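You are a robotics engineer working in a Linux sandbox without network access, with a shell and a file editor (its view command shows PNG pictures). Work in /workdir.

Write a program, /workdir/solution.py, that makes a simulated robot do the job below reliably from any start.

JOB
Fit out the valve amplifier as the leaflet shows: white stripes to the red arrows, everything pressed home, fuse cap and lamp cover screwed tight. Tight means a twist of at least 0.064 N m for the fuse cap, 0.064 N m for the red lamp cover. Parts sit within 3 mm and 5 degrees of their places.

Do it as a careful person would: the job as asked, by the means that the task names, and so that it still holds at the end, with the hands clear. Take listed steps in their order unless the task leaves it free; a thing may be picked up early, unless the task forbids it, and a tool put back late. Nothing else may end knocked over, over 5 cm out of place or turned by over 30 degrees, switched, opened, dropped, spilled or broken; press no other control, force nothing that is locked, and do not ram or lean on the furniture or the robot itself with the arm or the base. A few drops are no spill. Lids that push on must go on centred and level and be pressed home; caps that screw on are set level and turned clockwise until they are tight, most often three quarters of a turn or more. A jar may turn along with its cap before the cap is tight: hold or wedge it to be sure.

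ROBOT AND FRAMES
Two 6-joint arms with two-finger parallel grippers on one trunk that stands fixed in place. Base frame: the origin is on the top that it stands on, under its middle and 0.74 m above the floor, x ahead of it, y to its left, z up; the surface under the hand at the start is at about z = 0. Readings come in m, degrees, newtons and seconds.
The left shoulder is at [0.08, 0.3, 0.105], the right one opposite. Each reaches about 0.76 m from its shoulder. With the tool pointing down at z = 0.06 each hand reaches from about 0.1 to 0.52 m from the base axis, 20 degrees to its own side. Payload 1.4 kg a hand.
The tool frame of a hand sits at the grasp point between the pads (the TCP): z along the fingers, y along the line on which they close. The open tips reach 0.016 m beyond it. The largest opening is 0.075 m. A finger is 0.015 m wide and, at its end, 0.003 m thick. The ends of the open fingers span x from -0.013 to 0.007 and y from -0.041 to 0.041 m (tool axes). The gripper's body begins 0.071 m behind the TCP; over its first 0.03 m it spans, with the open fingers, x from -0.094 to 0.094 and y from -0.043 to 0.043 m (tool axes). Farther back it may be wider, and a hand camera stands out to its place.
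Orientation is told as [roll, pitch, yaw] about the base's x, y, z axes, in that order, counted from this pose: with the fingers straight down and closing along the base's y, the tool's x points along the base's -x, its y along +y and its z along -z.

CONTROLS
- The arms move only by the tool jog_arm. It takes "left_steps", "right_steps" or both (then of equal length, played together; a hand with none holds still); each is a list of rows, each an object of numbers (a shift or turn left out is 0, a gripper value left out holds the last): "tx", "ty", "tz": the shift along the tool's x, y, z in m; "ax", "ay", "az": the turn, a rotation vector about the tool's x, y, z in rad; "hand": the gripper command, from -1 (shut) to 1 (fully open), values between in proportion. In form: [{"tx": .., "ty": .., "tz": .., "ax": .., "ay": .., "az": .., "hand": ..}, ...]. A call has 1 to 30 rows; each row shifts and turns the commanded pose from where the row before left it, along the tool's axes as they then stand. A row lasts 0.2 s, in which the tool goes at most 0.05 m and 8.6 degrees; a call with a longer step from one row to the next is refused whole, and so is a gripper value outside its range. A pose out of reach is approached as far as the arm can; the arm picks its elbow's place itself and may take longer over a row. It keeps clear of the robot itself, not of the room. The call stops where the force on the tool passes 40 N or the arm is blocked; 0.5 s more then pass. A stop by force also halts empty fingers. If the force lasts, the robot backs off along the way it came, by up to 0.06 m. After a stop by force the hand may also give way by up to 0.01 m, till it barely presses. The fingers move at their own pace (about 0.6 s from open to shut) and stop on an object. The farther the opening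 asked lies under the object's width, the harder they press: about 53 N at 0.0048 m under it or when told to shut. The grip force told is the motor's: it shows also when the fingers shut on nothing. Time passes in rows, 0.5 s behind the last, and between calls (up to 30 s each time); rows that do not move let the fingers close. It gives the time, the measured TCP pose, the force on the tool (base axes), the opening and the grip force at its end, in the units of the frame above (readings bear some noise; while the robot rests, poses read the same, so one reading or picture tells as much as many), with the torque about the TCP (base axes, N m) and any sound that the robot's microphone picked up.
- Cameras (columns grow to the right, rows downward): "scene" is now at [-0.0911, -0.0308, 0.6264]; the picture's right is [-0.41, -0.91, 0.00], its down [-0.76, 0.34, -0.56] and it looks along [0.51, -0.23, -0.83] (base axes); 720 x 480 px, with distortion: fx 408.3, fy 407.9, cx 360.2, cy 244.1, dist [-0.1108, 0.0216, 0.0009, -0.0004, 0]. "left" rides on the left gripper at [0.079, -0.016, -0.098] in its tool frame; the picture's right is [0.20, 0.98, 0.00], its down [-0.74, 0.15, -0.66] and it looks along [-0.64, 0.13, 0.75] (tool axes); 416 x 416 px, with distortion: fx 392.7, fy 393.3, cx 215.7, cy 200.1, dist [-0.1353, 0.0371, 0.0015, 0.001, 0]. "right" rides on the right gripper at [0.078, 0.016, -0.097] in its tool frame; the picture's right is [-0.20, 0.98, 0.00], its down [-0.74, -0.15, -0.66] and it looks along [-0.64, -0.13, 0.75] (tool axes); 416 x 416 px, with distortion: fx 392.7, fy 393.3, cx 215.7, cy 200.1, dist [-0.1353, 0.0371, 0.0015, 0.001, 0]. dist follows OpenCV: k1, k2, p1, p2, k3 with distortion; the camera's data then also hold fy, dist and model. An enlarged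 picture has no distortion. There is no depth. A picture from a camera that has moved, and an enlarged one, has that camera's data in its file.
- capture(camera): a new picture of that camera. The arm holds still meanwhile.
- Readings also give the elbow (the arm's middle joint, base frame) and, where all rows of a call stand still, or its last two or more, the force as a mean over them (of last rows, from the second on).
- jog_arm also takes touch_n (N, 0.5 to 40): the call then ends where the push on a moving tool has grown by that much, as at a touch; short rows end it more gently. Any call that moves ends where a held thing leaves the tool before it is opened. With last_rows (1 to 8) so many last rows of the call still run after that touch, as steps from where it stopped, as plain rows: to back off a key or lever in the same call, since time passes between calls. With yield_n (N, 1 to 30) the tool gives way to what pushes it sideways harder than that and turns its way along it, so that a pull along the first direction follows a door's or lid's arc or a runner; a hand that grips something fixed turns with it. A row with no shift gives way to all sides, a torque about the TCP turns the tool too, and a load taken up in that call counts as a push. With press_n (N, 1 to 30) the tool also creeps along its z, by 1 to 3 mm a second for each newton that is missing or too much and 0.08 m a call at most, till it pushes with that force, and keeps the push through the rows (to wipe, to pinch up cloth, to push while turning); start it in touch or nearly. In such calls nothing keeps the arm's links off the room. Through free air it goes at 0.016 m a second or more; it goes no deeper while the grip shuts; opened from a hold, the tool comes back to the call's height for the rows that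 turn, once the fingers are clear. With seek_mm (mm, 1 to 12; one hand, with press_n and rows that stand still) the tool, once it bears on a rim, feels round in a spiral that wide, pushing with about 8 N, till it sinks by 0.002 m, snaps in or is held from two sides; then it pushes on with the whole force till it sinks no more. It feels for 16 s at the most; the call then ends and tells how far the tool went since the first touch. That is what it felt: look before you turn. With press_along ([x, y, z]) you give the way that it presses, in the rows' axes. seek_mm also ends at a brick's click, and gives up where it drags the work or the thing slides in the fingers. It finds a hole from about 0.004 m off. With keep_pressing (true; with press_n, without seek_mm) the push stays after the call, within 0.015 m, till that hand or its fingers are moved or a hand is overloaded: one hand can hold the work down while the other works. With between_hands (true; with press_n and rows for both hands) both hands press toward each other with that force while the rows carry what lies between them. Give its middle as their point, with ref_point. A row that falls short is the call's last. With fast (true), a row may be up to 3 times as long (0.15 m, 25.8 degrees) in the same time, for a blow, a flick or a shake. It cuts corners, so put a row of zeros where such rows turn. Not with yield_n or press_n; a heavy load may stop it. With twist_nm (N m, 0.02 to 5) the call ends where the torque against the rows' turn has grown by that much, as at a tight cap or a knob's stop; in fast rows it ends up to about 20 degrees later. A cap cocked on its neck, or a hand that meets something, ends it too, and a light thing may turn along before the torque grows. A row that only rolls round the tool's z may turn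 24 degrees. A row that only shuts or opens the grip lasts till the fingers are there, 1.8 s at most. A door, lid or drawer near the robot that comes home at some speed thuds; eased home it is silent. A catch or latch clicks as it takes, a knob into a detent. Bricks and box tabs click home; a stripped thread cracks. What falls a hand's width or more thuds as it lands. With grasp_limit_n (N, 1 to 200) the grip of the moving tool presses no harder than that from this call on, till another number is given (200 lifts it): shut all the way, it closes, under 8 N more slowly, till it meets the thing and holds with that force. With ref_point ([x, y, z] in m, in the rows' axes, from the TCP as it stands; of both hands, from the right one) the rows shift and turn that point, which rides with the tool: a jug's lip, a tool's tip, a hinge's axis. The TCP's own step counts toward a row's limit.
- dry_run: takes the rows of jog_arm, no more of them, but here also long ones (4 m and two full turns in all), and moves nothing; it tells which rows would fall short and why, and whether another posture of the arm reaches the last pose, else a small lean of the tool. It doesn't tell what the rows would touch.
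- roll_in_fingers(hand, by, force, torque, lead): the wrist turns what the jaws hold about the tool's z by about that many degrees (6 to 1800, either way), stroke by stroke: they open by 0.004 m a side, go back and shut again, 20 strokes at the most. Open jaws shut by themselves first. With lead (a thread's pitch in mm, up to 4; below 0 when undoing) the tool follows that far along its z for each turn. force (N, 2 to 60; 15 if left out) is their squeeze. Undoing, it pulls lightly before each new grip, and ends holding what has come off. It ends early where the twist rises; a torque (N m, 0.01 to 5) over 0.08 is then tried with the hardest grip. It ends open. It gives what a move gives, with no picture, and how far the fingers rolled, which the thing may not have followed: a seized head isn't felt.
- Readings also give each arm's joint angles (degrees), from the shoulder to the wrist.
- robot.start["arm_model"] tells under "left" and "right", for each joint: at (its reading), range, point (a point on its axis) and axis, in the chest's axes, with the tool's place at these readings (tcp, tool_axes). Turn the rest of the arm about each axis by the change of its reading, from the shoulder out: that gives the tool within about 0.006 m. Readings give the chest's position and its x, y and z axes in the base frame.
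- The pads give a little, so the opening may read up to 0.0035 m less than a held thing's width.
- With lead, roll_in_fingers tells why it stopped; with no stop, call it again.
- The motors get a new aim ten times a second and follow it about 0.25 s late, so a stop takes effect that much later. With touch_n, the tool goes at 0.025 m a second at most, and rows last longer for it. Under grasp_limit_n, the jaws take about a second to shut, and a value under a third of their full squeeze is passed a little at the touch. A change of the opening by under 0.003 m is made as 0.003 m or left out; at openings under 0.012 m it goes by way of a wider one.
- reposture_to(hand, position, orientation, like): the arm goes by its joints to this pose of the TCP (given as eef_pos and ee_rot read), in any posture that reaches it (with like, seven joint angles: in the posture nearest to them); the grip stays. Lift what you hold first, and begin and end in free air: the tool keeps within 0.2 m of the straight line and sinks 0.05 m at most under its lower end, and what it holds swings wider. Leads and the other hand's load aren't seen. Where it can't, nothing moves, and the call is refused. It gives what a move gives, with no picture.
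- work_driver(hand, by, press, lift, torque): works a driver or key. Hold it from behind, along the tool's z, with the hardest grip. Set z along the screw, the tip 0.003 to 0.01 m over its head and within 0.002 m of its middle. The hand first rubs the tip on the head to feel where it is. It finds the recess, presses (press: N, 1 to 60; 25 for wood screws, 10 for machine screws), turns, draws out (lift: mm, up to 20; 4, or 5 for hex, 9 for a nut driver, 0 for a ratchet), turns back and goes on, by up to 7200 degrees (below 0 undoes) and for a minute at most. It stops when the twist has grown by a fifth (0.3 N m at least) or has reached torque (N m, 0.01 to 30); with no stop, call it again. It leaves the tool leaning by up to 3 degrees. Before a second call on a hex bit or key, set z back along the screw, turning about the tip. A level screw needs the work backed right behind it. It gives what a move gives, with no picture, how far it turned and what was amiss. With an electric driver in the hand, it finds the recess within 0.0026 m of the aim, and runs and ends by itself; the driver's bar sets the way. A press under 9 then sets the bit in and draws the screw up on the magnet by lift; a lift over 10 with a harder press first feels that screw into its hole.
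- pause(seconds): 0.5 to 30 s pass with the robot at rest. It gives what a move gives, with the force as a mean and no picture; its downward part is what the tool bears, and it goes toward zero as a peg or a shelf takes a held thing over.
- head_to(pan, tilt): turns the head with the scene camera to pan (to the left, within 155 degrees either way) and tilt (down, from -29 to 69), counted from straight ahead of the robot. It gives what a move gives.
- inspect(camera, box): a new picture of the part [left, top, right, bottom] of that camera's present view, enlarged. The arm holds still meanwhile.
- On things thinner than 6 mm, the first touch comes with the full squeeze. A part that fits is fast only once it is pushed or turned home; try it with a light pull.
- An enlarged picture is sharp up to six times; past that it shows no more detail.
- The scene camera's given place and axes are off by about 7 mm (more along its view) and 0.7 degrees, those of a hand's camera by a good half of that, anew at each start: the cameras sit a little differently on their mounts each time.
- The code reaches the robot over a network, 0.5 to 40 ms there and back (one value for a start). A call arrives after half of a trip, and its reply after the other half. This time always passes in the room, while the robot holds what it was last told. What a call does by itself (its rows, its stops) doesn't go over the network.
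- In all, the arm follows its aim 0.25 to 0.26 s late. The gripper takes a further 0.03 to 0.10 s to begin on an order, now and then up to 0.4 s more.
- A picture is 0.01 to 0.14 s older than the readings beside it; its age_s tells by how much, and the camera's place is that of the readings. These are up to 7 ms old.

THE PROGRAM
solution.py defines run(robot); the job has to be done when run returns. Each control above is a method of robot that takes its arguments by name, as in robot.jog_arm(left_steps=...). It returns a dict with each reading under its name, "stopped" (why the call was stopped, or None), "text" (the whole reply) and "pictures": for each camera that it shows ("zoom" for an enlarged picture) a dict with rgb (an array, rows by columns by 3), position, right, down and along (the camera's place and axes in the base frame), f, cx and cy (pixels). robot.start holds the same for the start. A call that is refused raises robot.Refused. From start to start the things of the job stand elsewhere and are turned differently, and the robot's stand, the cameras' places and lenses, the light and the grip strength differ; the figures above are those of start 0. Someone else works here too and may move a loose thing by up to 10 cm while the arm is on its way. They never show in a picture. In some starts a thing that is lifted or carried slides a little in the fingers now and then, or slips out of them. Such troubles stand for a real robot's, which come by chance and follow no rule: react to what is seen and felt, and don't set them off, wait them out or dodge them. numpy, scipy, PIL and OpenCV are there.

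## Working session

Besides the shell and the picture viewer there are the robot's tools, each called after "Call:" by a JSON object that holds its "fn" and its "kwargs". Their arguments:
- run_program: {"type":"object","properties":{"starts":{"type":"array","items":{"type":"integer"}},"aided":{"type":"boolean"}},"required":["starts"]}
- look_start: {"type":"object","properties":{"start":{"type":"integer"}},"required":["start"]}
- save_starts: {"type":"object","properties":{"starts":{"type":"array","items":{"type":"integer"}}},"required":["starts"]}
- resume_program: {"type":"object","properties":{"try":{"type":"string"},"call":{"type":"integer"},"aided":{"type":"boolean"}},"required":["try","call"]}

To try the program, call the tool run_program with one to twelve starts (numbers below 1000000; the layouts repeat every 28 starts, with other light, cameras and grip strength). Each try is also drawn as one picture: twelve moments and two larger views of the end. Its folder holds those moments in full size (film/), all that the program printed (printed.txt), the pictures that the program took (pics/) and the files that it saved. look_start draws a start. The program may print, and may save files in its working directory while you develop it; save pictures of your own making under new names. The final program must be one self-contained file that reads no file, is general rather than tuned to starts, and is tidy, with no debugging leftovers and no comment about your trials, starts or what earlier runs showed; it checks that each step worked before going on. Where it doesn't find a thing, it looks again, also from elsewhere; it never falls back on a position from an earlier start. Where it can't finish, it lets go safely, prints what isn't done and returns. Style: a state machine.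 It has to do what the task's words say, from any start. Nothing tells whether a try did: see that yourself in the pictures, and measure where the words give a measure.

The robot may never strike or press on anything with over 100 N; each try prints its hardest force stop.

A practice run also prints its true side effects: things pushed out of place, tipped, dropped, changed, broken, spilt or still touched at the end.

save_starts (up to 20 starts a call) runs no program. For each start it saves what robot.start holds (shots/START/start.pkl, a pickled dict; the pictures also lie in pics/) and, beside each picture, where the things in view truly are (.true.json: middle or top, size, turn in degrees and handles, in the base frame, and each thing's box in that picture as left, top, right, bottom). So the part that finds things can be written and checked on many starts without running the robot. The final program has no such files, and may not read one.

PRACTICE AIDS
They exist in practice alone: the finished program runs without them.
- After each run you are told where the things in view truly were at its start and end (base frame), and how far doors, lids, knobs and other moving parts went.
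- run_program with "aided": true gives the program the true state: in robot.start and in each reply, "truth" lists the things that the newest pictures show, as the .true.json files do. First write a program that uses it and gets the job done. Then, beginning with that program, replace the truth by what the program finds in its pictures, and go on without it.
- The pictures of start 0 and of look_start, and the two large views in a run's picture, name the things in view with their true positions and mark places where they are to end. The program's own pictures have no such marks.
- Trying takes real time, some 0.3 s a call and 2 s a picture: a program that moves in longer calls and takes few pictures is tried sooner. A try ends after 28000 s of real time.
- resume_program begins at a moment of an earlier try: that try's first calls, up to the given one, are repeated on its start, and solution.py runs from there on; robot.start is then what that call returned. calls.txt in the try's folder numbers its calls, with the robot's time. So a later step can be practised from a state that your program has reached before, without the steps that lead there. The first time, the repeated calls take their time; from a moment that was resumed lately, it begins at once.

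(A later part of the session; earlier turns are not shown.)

```bash
cd /workdir; ls src; wc -l src/*.py; cp -r src bak/src_1812; cat src/70_plan.py
```

```text
10_geometry.py
20_calibration.py
30_rig.py
40_space.py
50_parts.py
60_vision.py
65_edges.py
70_plan.py
80_eyes.py
85_hands.py
90_job.py
   202 src/10_geometry.py
   346 src/20_calibration.py
   241 src/30_rig.py
   249 src/40_space.py
   361 src/50_parts.py
   405 src/60_vision.py
   221 src/65_edges.py
   367 src/70_plan.py
   346 src/80_eyes.py
   327 src/85_hands.py
   333 src/90_job.py
  3398 total


# ----------------------------------------------------------------------------
# Planning how a part gets to its seat, by way of rests where it is gripped anew
# ----------------------------------------------------------------------------

PARK = np.array([0, -45, 100, 20, 90, 0]) * DEG
SPINS = 24
SPIN_STEP = 2 * np.pi / SPINS
LEANS = np.array([0] + [sign * lean for lean in (8, 16, 24, 32, 40, 45, 50, 55, 60, 68, 79, 90, 105, 120) for sign in (1, -1)]) * DEG
FINGER_ROOM, LEAST_GAP, LEAST_MARGIN, HOVER = 0.005, 0.003, 3 * DEG, 0.035
HOPELESS, ARC_STEP = 20.0, 8 * DEG
DECK_RESTS = [(-0.066, -0.045), (0.03, 0.155), (0.0, -0.168)]
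RACK_RESTS = [(-0.062, 0.0), (0.062, 0.0)]
TRAY_RESTS = [(x, y) for x in (-0.045, 0.02, 0.085) for y in (-0.04, 0.04)]


@functools.cache
def grasps_of(kind):
    """The ways to hold a part: for each the side, the opening and the tool's pose in the part's frame.

    The fingers close across the axis. With no lean they point down along it; the hand's camera is on the x side.
    """
    heights, solids, grasps = np.linspace(0, kind.length, 100), Part(kind, pose()).solids(), []
    for height, lean in itertools.product(np.array(kind.holds) * MM, LEANS):
        bite = np.clip(kind.radius_at(height) - 0.006, 0.002, 0.006)
        tool = pose(axis_turn(1, lean) @ np.diag([1, -1, -1]), (0, 0, height)) @ pose(place=(0, 0, bite - TIP_Z))
        x, _, z = apply(inverse(tool), heights[:, None] * UP).T
        radius = kind.radius_at(heights[(z < TIP_Z) & (z > -0.04) & (x < FINGER_EDGE_X) & (x > finger_back(z))]).max()
        for side in SIDES:
            palm = hand_spheres(side, 0)
            palm = palm[palm[:, 2] < -0.06]
            if radius < kind.radius_at(height) + 0.0012 and gaps(solids, apply(tool, palm[:, :3]), palm[:, 3], floor=False) > 0.006:
                grasps.append((side, 2 * (kind.radius + FINGER_ROOM), tool))
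    return grasps


def margins(calibration, side, joints):
    return joint_margin(joints - calibration.joint_errors(side, np.zeros(6)))


def empty_hand(side, opening, solids):
    """A router for the open hand while the other arm is parked."""
    return Router(side, solids + idle_arm(other_side(side), PARK), hand_spheres(side, opening))


def room_for(calibration, router, tools):
    """The gap round the arm at tool poses; -1 where it does not reach."""
    joints = joints_for(router.side, tools)
    good = margins(calibration, router.side, joints) > LEAST_MARGIN / 2
    room = np.full(good.shape, -1.0)
    room[good] = router.gaps(joints[good])
    return room


def way_off(calibration, router, tool, length):
    """The shift, between the fingers, by which the tool best gets clear from a pose, and the least gap on that way."""
    back, inward = -tool[:3, 2], unit((arm_root(router.side) - tool[:3, 3]) * (1, 1, 0))
    ways = np.array([back, back + 0.5 * UP, back + 2 * UP, UP, UP + 0.5 * inward, back + UP + inward, back + 0.5 * inward, back + 2 * inward])
    ways = length * unit(ways - np.outer(ways @ tool[:3, 1], tool[:3, 1]))
    shares = np.array([0.15, 0.4, 0.7, 1.0])
    room = room_for(calibration, router, shifted(tool, ways[:, None] * shares[:, None]))
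    best = np.argmax(np.minimum(room, 0.002 + 0.01 * shares).sum(1) + 3 * np.minimum(room.min(1), 0.003) - 0.0002 * np.arange(len(ways)))
    return ways[best], room[best].min()


def way_from(calibration, bench, part, side, opening, tool):
    """The same for the open hand, so far that it is well clear of the part."""
    router, hand = empty_hand(side, opening, bench.obstacles([part]) + part.solids()), hand_spheres(side, opening)
    way = None
    for length in (HOVER, 0.05, 0.065, 0.08):
        longer, room = way_off(calibration, router, tool, length)
        if way is not None and room < 0:
            break
        way = longer
        if gaps(part.solids(), apply(shifted(tool, way), hand[:, :3]), hand[:, 3], floor=False) > 0.009:
            break
    return way, room


@dataclass(eq=False)
class Rest:
    """A pose in which a part may be, but for its spin, and how far it has to be lifted from there."""

    frame: np.ndarray
    lift: float = 0.02
    cost: float = 0.0


class Hole(Rest):
    """A rest in the rack, which a valve finds as it does a seat."""

    rim = RACK_TOP - 0.002
    ledges, play, slide, slant = (rim,), 0.0008, 0.0065, 20 * DEG


@dataclass
class Pick:
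    """How a part is taken: the open hand comes to the tool pose from that pose shifted by the way."""

    cost: float
    side: str
    opening: float
    tool: np.ndarray
    way: np.ndarray


def rest_of(part):
    """The rest in which a part is, and its spin there."""
    if part.stands:
        return Rest(part.frame, max(part.depth + 0.007, 0.02)), 0
    frame = along_axis(part.frame[:3, 2], part.frame[:3, 3])
    return Rest(frame), round(heading((inverse(frame) @ part.frame)[:3, 0]) / SPIN_STEP)


def free_rests(bench, part, solids):
    """Places where a part can be put down: lying on the mat, standing on something flat, or in the rack."""
    kind, spots = part.kind, level_grid((0.1, 0.56), (-0.8, 0.7), 0.0, 0.025).reshape(-1, 3)
    spots = spots[on_mat(bench.chassis, spots, 0.08)]
    room = np.min([gaps(solids, spots[:, None] + height * UP, 0.0, floor=False) for height in (0.003, 0.03)], 0)
    reach = np.min([abs(np.linalg.norm(spots - arm_root(side) * (1, 1, 0), axis=1) - 0.3) for side in SIDES], 0)
    merit, rests = np.where((room > min(kind.length / 2 + 0.012, FAR - 0.001)) & (reach < 0.2), room - 0.1 * reach, -np.inf), []
    for _ in range(14):
        spot = spots[np.argmax(merit)]
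        if np.isinf(merit.max()):
            break
        merit[np.linalg.norm(spots - spot, axis=1) < 0.08] = -np.inf
        feet, axes = bench.laid(kind, np.tile(spot, (12, 1)), heading(circle(12)))
        rests += [Rest(along_axis(axis, foot), cost=0.2) for foot, axis in zip(feet, axes)]
        if kind.radius > 0.004 and not kind.stripe:
            rests.append(Rest(pose(place=spot), cost=0.1))
    raised = [Hole(bench.rack @ flat_pose(*hole, 0, RACK_FOOT), 0.032, 0.3) for hole in RACK_HOLES if kind.stripe]
    for frame, top, places in ((bench.chassis, DECK_Z, DECK_RESTS), (bench.rack, RACK_TOP, RACK_RESTS), (bench.tray, TRAY_TOP, TRAY_RESTS)):
        raised += [Rest(frame @ flat_pose(*place, 0, top), cost=0.3) for place in places if 0.006 < kind.radius < 0.012]
    above = [rest.frame[:3, 3] + (rest.lift - 0.02 + kind.radius + 0.012) * UP for rest in raised]
    return rests + list(itertools.compress(raised, gaps(solids, np.reshape(above, (-1, 1, 3)), kind.radius, floor=False) > 0.006))


def crowding(gap):
    return 0.8 * np.clip(1.3 - gap / 0.01, 0, 1) ** 2 + 0.15 * np.clip(1 - gap / 0.03, 0, 1)


class Reaches:
    """All the ways in which an arm can hold a part at some rests; the fields are arrays of equal length."""

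    def __init__(self, calibration, solids, part, rests, grasps, slant=0.15):
        frames, lifts = np.reshape([rest.frame for rest in rests], (-1, 4, 4)), np.array([rest.lift for rest in rests])
        holds = spun(np.arange(SPINS) * SPIN_STEP)[:, None] @ np.array([tool for _, _, tool in grasps])
        upward = np.einsum("ri,sgij->rsgj", frames[:, 2, :3], holds[..., :3, 1:3])
        level = (upward[..., 1] < -0.45) & (abs(upward[..., 0]) < slant)
        cameras = np.array([tool @ calibration.mount(side) for side, _, tool in grasps])[:, :3, 3]
        end_on, rows = abs(unit(cameras - UP * part.kind.length / 2)[:, 2]) > END_ON, []
        for side, opening in sorted({grasp[:2] for grasp in grasps}):
            rest, spin, grasp = np.nonzero(level & [grasp[:2] == (side, opening) for grasp in grasps])
            tools = frames[rest] @ holds[spin, grasp]
            joints, above = (joints_for(side, shifted(tools, share * lifts[rest, None] * UP)) for share in (0, 1))
            margin = np.minimum(margins(calibration, side, joints), margins(calibration, side, above))
            good, router = np.flatnonzero(margin > LEAST_MARGIN), empty_hand(side, opening, solids)
            for batch in np.array_split(good, 1 + len(good) // 400):
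                gap = router.gaps(joints[batch])
                cost = crowding(gap) + 0.2 * np.clip(1 - margin[batch] / (15 * DEG), 0, 1) + 0.25 * (1 + tools[batch, 2, 2])
                cost += abs(tools[batch, 2, 1]) + 0.3 * end_on[grasp[batch]] + part.dislike(side, joints[batch])
                rows.append(np.column_stack([rest[batch], spin[batch], grasp[batch], cost, joints[batch]])[gap > LEAST_GAP])
        table = np.concatenate(rows)
        self.rest, self.spin, self.grasp = table[:, :3].T.astype(int)
        self.cost, self.joints = table[:, 3], table[:, 4:]

    def least(self, rows, count, values):
        """For each row and spin, the least of these ways' costs added to a table's values at the opposite spin."""
        best = np.full((count, SPINS), np.inf)
        np.minimum.at(best, rows, self.cost[:, None] + np.take_along_axis(values, (self.spin[:, None] - np.arange(SPINS)) % SPINS, 1))
        return best


def detour(posture, joints):
    """The cost of getting from where the arm is; it makes a new plan keep to the last one."""
    return 0.3 * np.tanh(sweep(posture, joints) / 8)


class TightSpot:
    """The search for some hold on a part that is too far away or too close to other things for the plain ones.

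    A hold is given by the tool's three angles, the height on the part, how far the fingertips pass
    its axis, where across the pads that lies, how much the way in is steeper than the tool, and how
    much nearer one finger comes to the part than the other.
    """

    def __init__(self, calibration, solids, part, side, posture, haste):
        self.calibration, self.part, self.side, self.posture, self.haste = calibration, part, side, posture, haste
        kind, self.router = part.kind, empty_hand(side, 0.0, solids)
        self.low = np.array([-75 * DEG, -60 * DEG, -np.pi, 0.018 if kind.stripe else 0.003, 0.0015, -0.01, 0.0, -kind.radius / 4])
        self.high = np.array([75 * DEG, 60 * DEG, np.pi, kind.length - 0.004, 0.008, 0.004, 1.5, kind.radius / 4])
        heights = np.union1d(kind.heights, np.linspace(0, kind.length, 9))[:, None, None]
        self.skin = apply(part.frame, (heights * UP + kind.radius_at(heights) * circle(12)).reshape(-1, 3))
        self.shut = hand_spheres(side, 0.0)
        self.parting = hand_spheres(side, 1.0) - self.shut

    def holds(self, values):
        """Tool poses, openings and ways in."""
        pitch, slant, roll, height, bite, across, steeper, aside = np.clip(values, self.low, self.high).T
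        turn = axis_turn(2, heading(self.part.middle - arm_root(self.side))) @ axis_turn(1, pitch) @ axis_turn(0, slant)
        pad = np.column_stack([np.maximum(across, finger_back(TIP_Z - bite) + 0.003), 0 * bite, TIP_Z - bite])
        tools = pose(turn @ axis_turn(2, roll) @ TOOL_DOWN, self.part.point(height)) @ pose(place=-pad)
        x, y, z = np.moveaxis(apply(inverse(tools), self.skin), -1, 0)
        between = (z < TIP_Z + 0.006) & (x < FINGER_EDGE_X + 0.006) & (x > finger_back(z) - 0.006)
        half = np.maximum(np.where(between, abs(y), 0).max(1), self.part.kind.radius_at(height))
        return shifted(tools, aside[:, None] * tools[:, :3, 1]), 2 * (half + 0.0035), HOVER * unit(steeper[:, None] * UP - tools[:, :3, 2])

    def rate(self, values):
        """How good holds are, and their least gaps."""
        tools, openings, ways = self.holds(values)
        skew = np.arcsin(np.minimum(abs(tools[:, :3, 1] @ self.part.frame[:3, 2]), 1))
        path = joints_for(self.side, shifted(tools, np.array([0, 0.5, 1])[:, None, None] * ways))
        good = (margins(self.calibration, self.side, path).min(0) > LEAST_MARGIN) & (openings < FULL_OPENING)
        good &= (skew < 25 * DEG) | (self.part.kind.length < 0.03)
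        palm, room = self.shut[self.shut[:, 2] < -0.06], np.full(len(values), -1.0)
        if good.any():
            self.router.on_tool = self.shut + self.parting * openings[good, None, None]
            room[good] = np.min([self.router.gaps(joints[good]) for joints in path]
                                + [gaps(self.part.solids(), apply(tools[good], palm[:, :3]), palm[:, 3], floor=False)], 0)
        merit = np.minimum(room, 0.007) + 0.8 * np.clip(values[:, 4], 0, 0.005) - 0.007 * np.minimum(skew, 100 * DEG - skew)
        bother = 0.01 * self.haste * detour(self.posture, path[2]) + 0.003 * self.part.dislike(self.side, path[0])
        bother -= 0.3 * np.minimum(own_arm_gaps(self.side, path[0]), 0)
        lean = np.arccos(np.clip(-tools[:, :3, 2] @ self.part.frame[:3, 2], -1, 1))
        if self.part.kind.length < 0.05:
            bother += 0.004 * np.clip(lean - 50 * DEG, 0, 50 * DEG) + 0.1 * abs(values[:, 3] - self.part.kind.holds[-1] * MM)
        return merit - np.nan_to_num(bother) - 0.002 * abs(tools[:, 2, 1]) - 0.6 * abs(values[:, 7]), room

    def picks(self):
        """Some good holds that differ from one another; after setbacks, a light brush against other things is put up with."""
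        values = np.random.default_rng(self.part.setbacks).uniform(self.low, self.high, (6000, len(self.low)))
        least = 0.0005 - 0.001 * min(self.part.setbacks, 3)
        merits, found = self.rate(values)[0], []
        spread = (self.high - self.low) * (0.06, 0.06, 0.025, 0.15, 0.2, 0.2, 0.2, 0.2)
        while len(found) < 6 and merits.max() > -0.5:
            seed = values[np.argmax(merits)]
            merits[np.linalg.norm(values[:, :3] - seed[:3], axis=1) < 0.5] = -1
            found.append(seed + climb(lambda offsets, _: self.rate(seed + offsets)[0], spread, 8, 64))
        holds = zip(*self.rate(np.array(found)), *self.holds(np.array(found))) if found else ()
        return [Pick(HOPELESS / 2 - 100 * merit, self.side, opening, tool, way) for merit, room, tool, opening, way in holds if room > least]


class Plan:
    """What it costs to bring a part to one of some seats, from each rest and each grasp, at each spin of its stripe.

    Rests keep clear of the later solids, which are those of the parts still to be seated.
    """

    def __init__(self, calibration, bench, part, seats, later):
        self.calibration, self.bench, self.part, self.seats, self.later = calibration, bench, part, seats, later
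        kind, solids = part.kind, bench.obstacles([part]) + later
        self.grasps = grasps_of(kind)
        self.rests = free_rests(bench, part, solids)
        between = Reaches(calibration, solids, part, self.rests, self.grasps)
        self.to_seat = np.full((len(self.grasps), SPINS), np.inf)
        ways = self.seat_ways(self.grasps)
        np.minimum.at(self.to_seat, (ways.grasp, ways.spin), ways.cost)
        if not kind.stripe:
            self.to_seat[:] = self.to_seat.min(1, keepdims=True)
        self.by_rest = np.full(self.to_seat.shape, np.inf)
        for _ in range(4):
            onward = between.least(between.rest, len(self.rests), np.minimum(self.to_seat, self.by_rest)[between.grasp])
            self.from_rest = np.minimum(onward, HOPELESS) + np.array([1 + rest.cost for rest in self.rests])[:, None]
            self.by_rest = between.least(between.grasp, len(self.grasps), self.from_rest[between.rest])

    def seat_ways(self, grasps):
        kind = self.part.kind
        rests = [Rest(seat.frame(self.bench.chassis), seat.lift) for seat in self.seats]
        ways = Reaches(self.calibration, self.bench.obstacles([self.part]), self.part, rests, grasps)
        lean = np.array([np.arctan2(-tool[0, 2], -tool[2, 2]) for _, _, tool in grasps])[ways.grasp]
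        ways.cost += (10 if kind in SCREWED else 4) * ((lean - 12 * DEG) / (45 * DEG)) ** 2
        foot = apply(inverse(np.array([tool @ self.calibration.mount(side) for side, _, tool in grasps])), [(0, 0, -self.seats[0].view)])[:, 0]
        ways.cost += 6 * np.maximum(-foot[:, 1] / foot[:, 2] - 0.36, 0)[ways.grasp]
        if kind.stripe:
            turn = abs(wrap(ways.spin * SPIN_STEP))
            ways.cost += np.where((turn < 50 * DEG) & (lean > -20 * DEG), 0.3 * turn, np.inf)
        return ways

    def pick(self, may_seat, rig, haste=1):
        """How the part is best taken from where it is, or None; the more haste, the nearer to where the arms stand."""
        rest, spin = rest_of(self.part)
        solids, postures = self.bench.obstacles([self.part]), {side: rig.joints(side) for side in SIDES}
        ways = Reaches(self.calibration, solids, self.part, [rest], self.grasps, 0.3)
        facing = abs(wrap(np.arange(SPINS) * SPIN_STEP)) < 1.5 * SPIN_STEP
        direct = may_seat & (facing | self.part.stripe_seen | (not self.part.kind.stripe))
        onward = np.minimum(np.where(direct, self.to_seat, np.inf), self.by_rest)
        now = np.array([postures[side] for side, _, _ in self.grasps])[ways.grasp]
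        costs = ways.cost + onward[ways.grasp, (ways.spin - spin) % SPINS] + haste * detour(now, ways.joints)
        for index in np.argsort(costs)[:min(25, np.sum(costs < HOPELESS))]:
            side, opening, _ = self.grasps[ways.grasp[index]]
            tool = tool_pose(side, ways.joints[index])
            way, room = way_from(self.calibration, self.bench, self.part, side, opening, tool)
            if room > 0.002 and rig.would_reach(side, tool):
                return Pick(costs[index], side, opening, tool, way)
        picks = [pick for side in SIDES for pick in TightSpot(self.calibration, solids, self.part, side, postures[side], haste).picks()]
        return next((pick for pick in sorted(picks, key=lambda pick: pick.cost) if rig.would_reach(pick.side, pick.tool)), None)

    def puts(self, side, opening, grip, may_seat, may_rack):
        """The seats and rests for a part that is held so, best first, each with the part's pose there."""
        spin = heading(inverse(grip)[:3, 1]) + np.pi / 2
        whole, choices = round(spin / SPIN_STEP), []
        if may_seat:
            turn = whole * SPIN_STEP if self.part.kind.stripe else spin
            ways = self.seat_ways([(side, opening, spun(-turn) @ inverse(grip))])
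            costs = np.where((ways.spin == whole % SPINS) | (not self.part.kind.stripe), ways.cost, np.inf)
            choices += [(cost, self.seats[rest], self.seats[rest].frame(self.bench.chassis) @ spun(at * SPIN_STEP - turn))
                        for cost, rest, at in zip(costs, ways.rest, ways.spin)]
        solids = self.bench.obstacles([self.part])
        router = empty_hand(side, opening, solids)
        for rests, later in ((self.rests, self.later), (self.rests, []), (self.tipped_rests(), [])):
            ways = Reaches(self.calibration, solids + later, self.part, rests, [(side, opening, spun(-spin) @ inverse(grip))], 0.75)
            costs = ways.cost + (self.from_rest[ways.rest, (ways.spin - whole) % SPINS] if rests is self.rests else 0)
            choices += [(cost, rests[rest], rests[rest].frame @ spun(at * SPIN_STEP - spin))
                        for cost, rest, at in zip(costs, ways.rest, ways.spin) if may_rack or not isinstance(rests[rest], Hole)]
            for cost, place, frame in sorted((choice for choice in choices if np.isfinite(choice[0])), key=lambda choice: choice[0])[:40]:
                column = shifted(frame @ inverse(grip), np.linspace(0, place.lift, 5)[:, None] * UP)
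                if room_for(self.calibration, router, column).min() > 0.001:
                    yield place, frame
            choices = []

    def tipped_rests(self):
        """Poses on the mat from which the part falls over into a rest, for a hold that allows nothing better."""
        rests = []
        for rest, tip in itertools.product(self.rests, (-50 * DEG, -25 * DEG, 25 * DEG, 50 * DEG)):
            if abs(rest.frame[2, 2]) < 0.8 and (abs(tip) < 30 * DEG or self.part.kind.length < 0.05):
                frame = rest.frame @ pose(axis_turn(1, tip))
                middle = apply(rest.frame, UP * self.part.kind.length / 2) - apply(frame, UP * self.part.kind.length / 2)
                rests.append(Rest(shifted(frame, np.append(middle[:2], 0.0015 - Part(self.part.kind, frame).corners()[:, 2].min()))))
        return rests


def pressing_hold(calibration, bench, part):
    """How the fingertips best come down on the top of a part in its seat; or None."""
    kind = part.kind
    opening = 2 * (kind.radius_at(kind.length - 0.003) - 0.0045)
    tools = pose(axis_turn(1, LEANS[:11]) @ np.diag([1, -1, -1]), kind.length * UP) @ pose(place=-TIP_Z * UP)
    grasps = [(side, opening, tool) for side in SIDES for tool in tools]
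    ways = Reaches(calibration, bench.obstacles([part]), part, [Rest(part.frame, 0.01)], grasps)
    costs = ways.cost + 6 * (np.tile(LEANS[:11], 2)[ways.grasp] - 8 * DEG) ** 2
    for index in np.argsort(costs)[:25]:
        side = grasps[ways.grasp[index]][0]
        tool = tool_pose(side, ways.joints[index])
        way, room = way_from(calibration, bench, part, side, opening, shifted(tool, 0.004 * UP))
        if room > 0.002:
            return Pick(costs[index], side, opening, tool, way)
    return None


def turning_hold(calibration, bench, part):
    """The hold on a cap in which it can be turned farthest, and the tool's poses clockwise from there; or None for both."""
    spins, holds = -np.arange(0, 2 * np.pi - 0.01, ARC_STEP), []
    for side, opening, grasp in grasps_of(part.kind):
        tools = pose(place=part.frame[:3, 3]) @ spun(spins) @ grasp
        room = room_for(calibration, empty_hand(side, opening, bench.obstacles([part])), tools)
        joints = joints_for(side, tools)
        free = (room > 0.004) & (sweep(joints, np.roll(joints, 1, 0)) < 3) & (grasp[2, 2] < -0.6)
        free &= apply(grasp, TIP_Z * UP)[2] < part.kind.holds[0] * MM
        for first in np.flatnonzero(free):
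            arc = (first + np.arange(min(np.argmin(np.roll(free, -first)), 20))) % len(spins)
            if len(arc) > 3:
                cost = 20 / len(arc) + crowding(room[arc].min()) + 3 * (1 + grasp[2, 2]) + part.dislike(side, joints[first])
                holds.append((cost, side, opening, tools[arc]))
    for cost, side, opening, tools in sorted(holds, key=lambda hold: hold[0])[:25]:
        way, room = way_from(calibration, bench, part, side, opening, tools[0])
        if room > 0.002:
            return Pick(cost, side, opening, tools[0], way), tools
    return None, None
```

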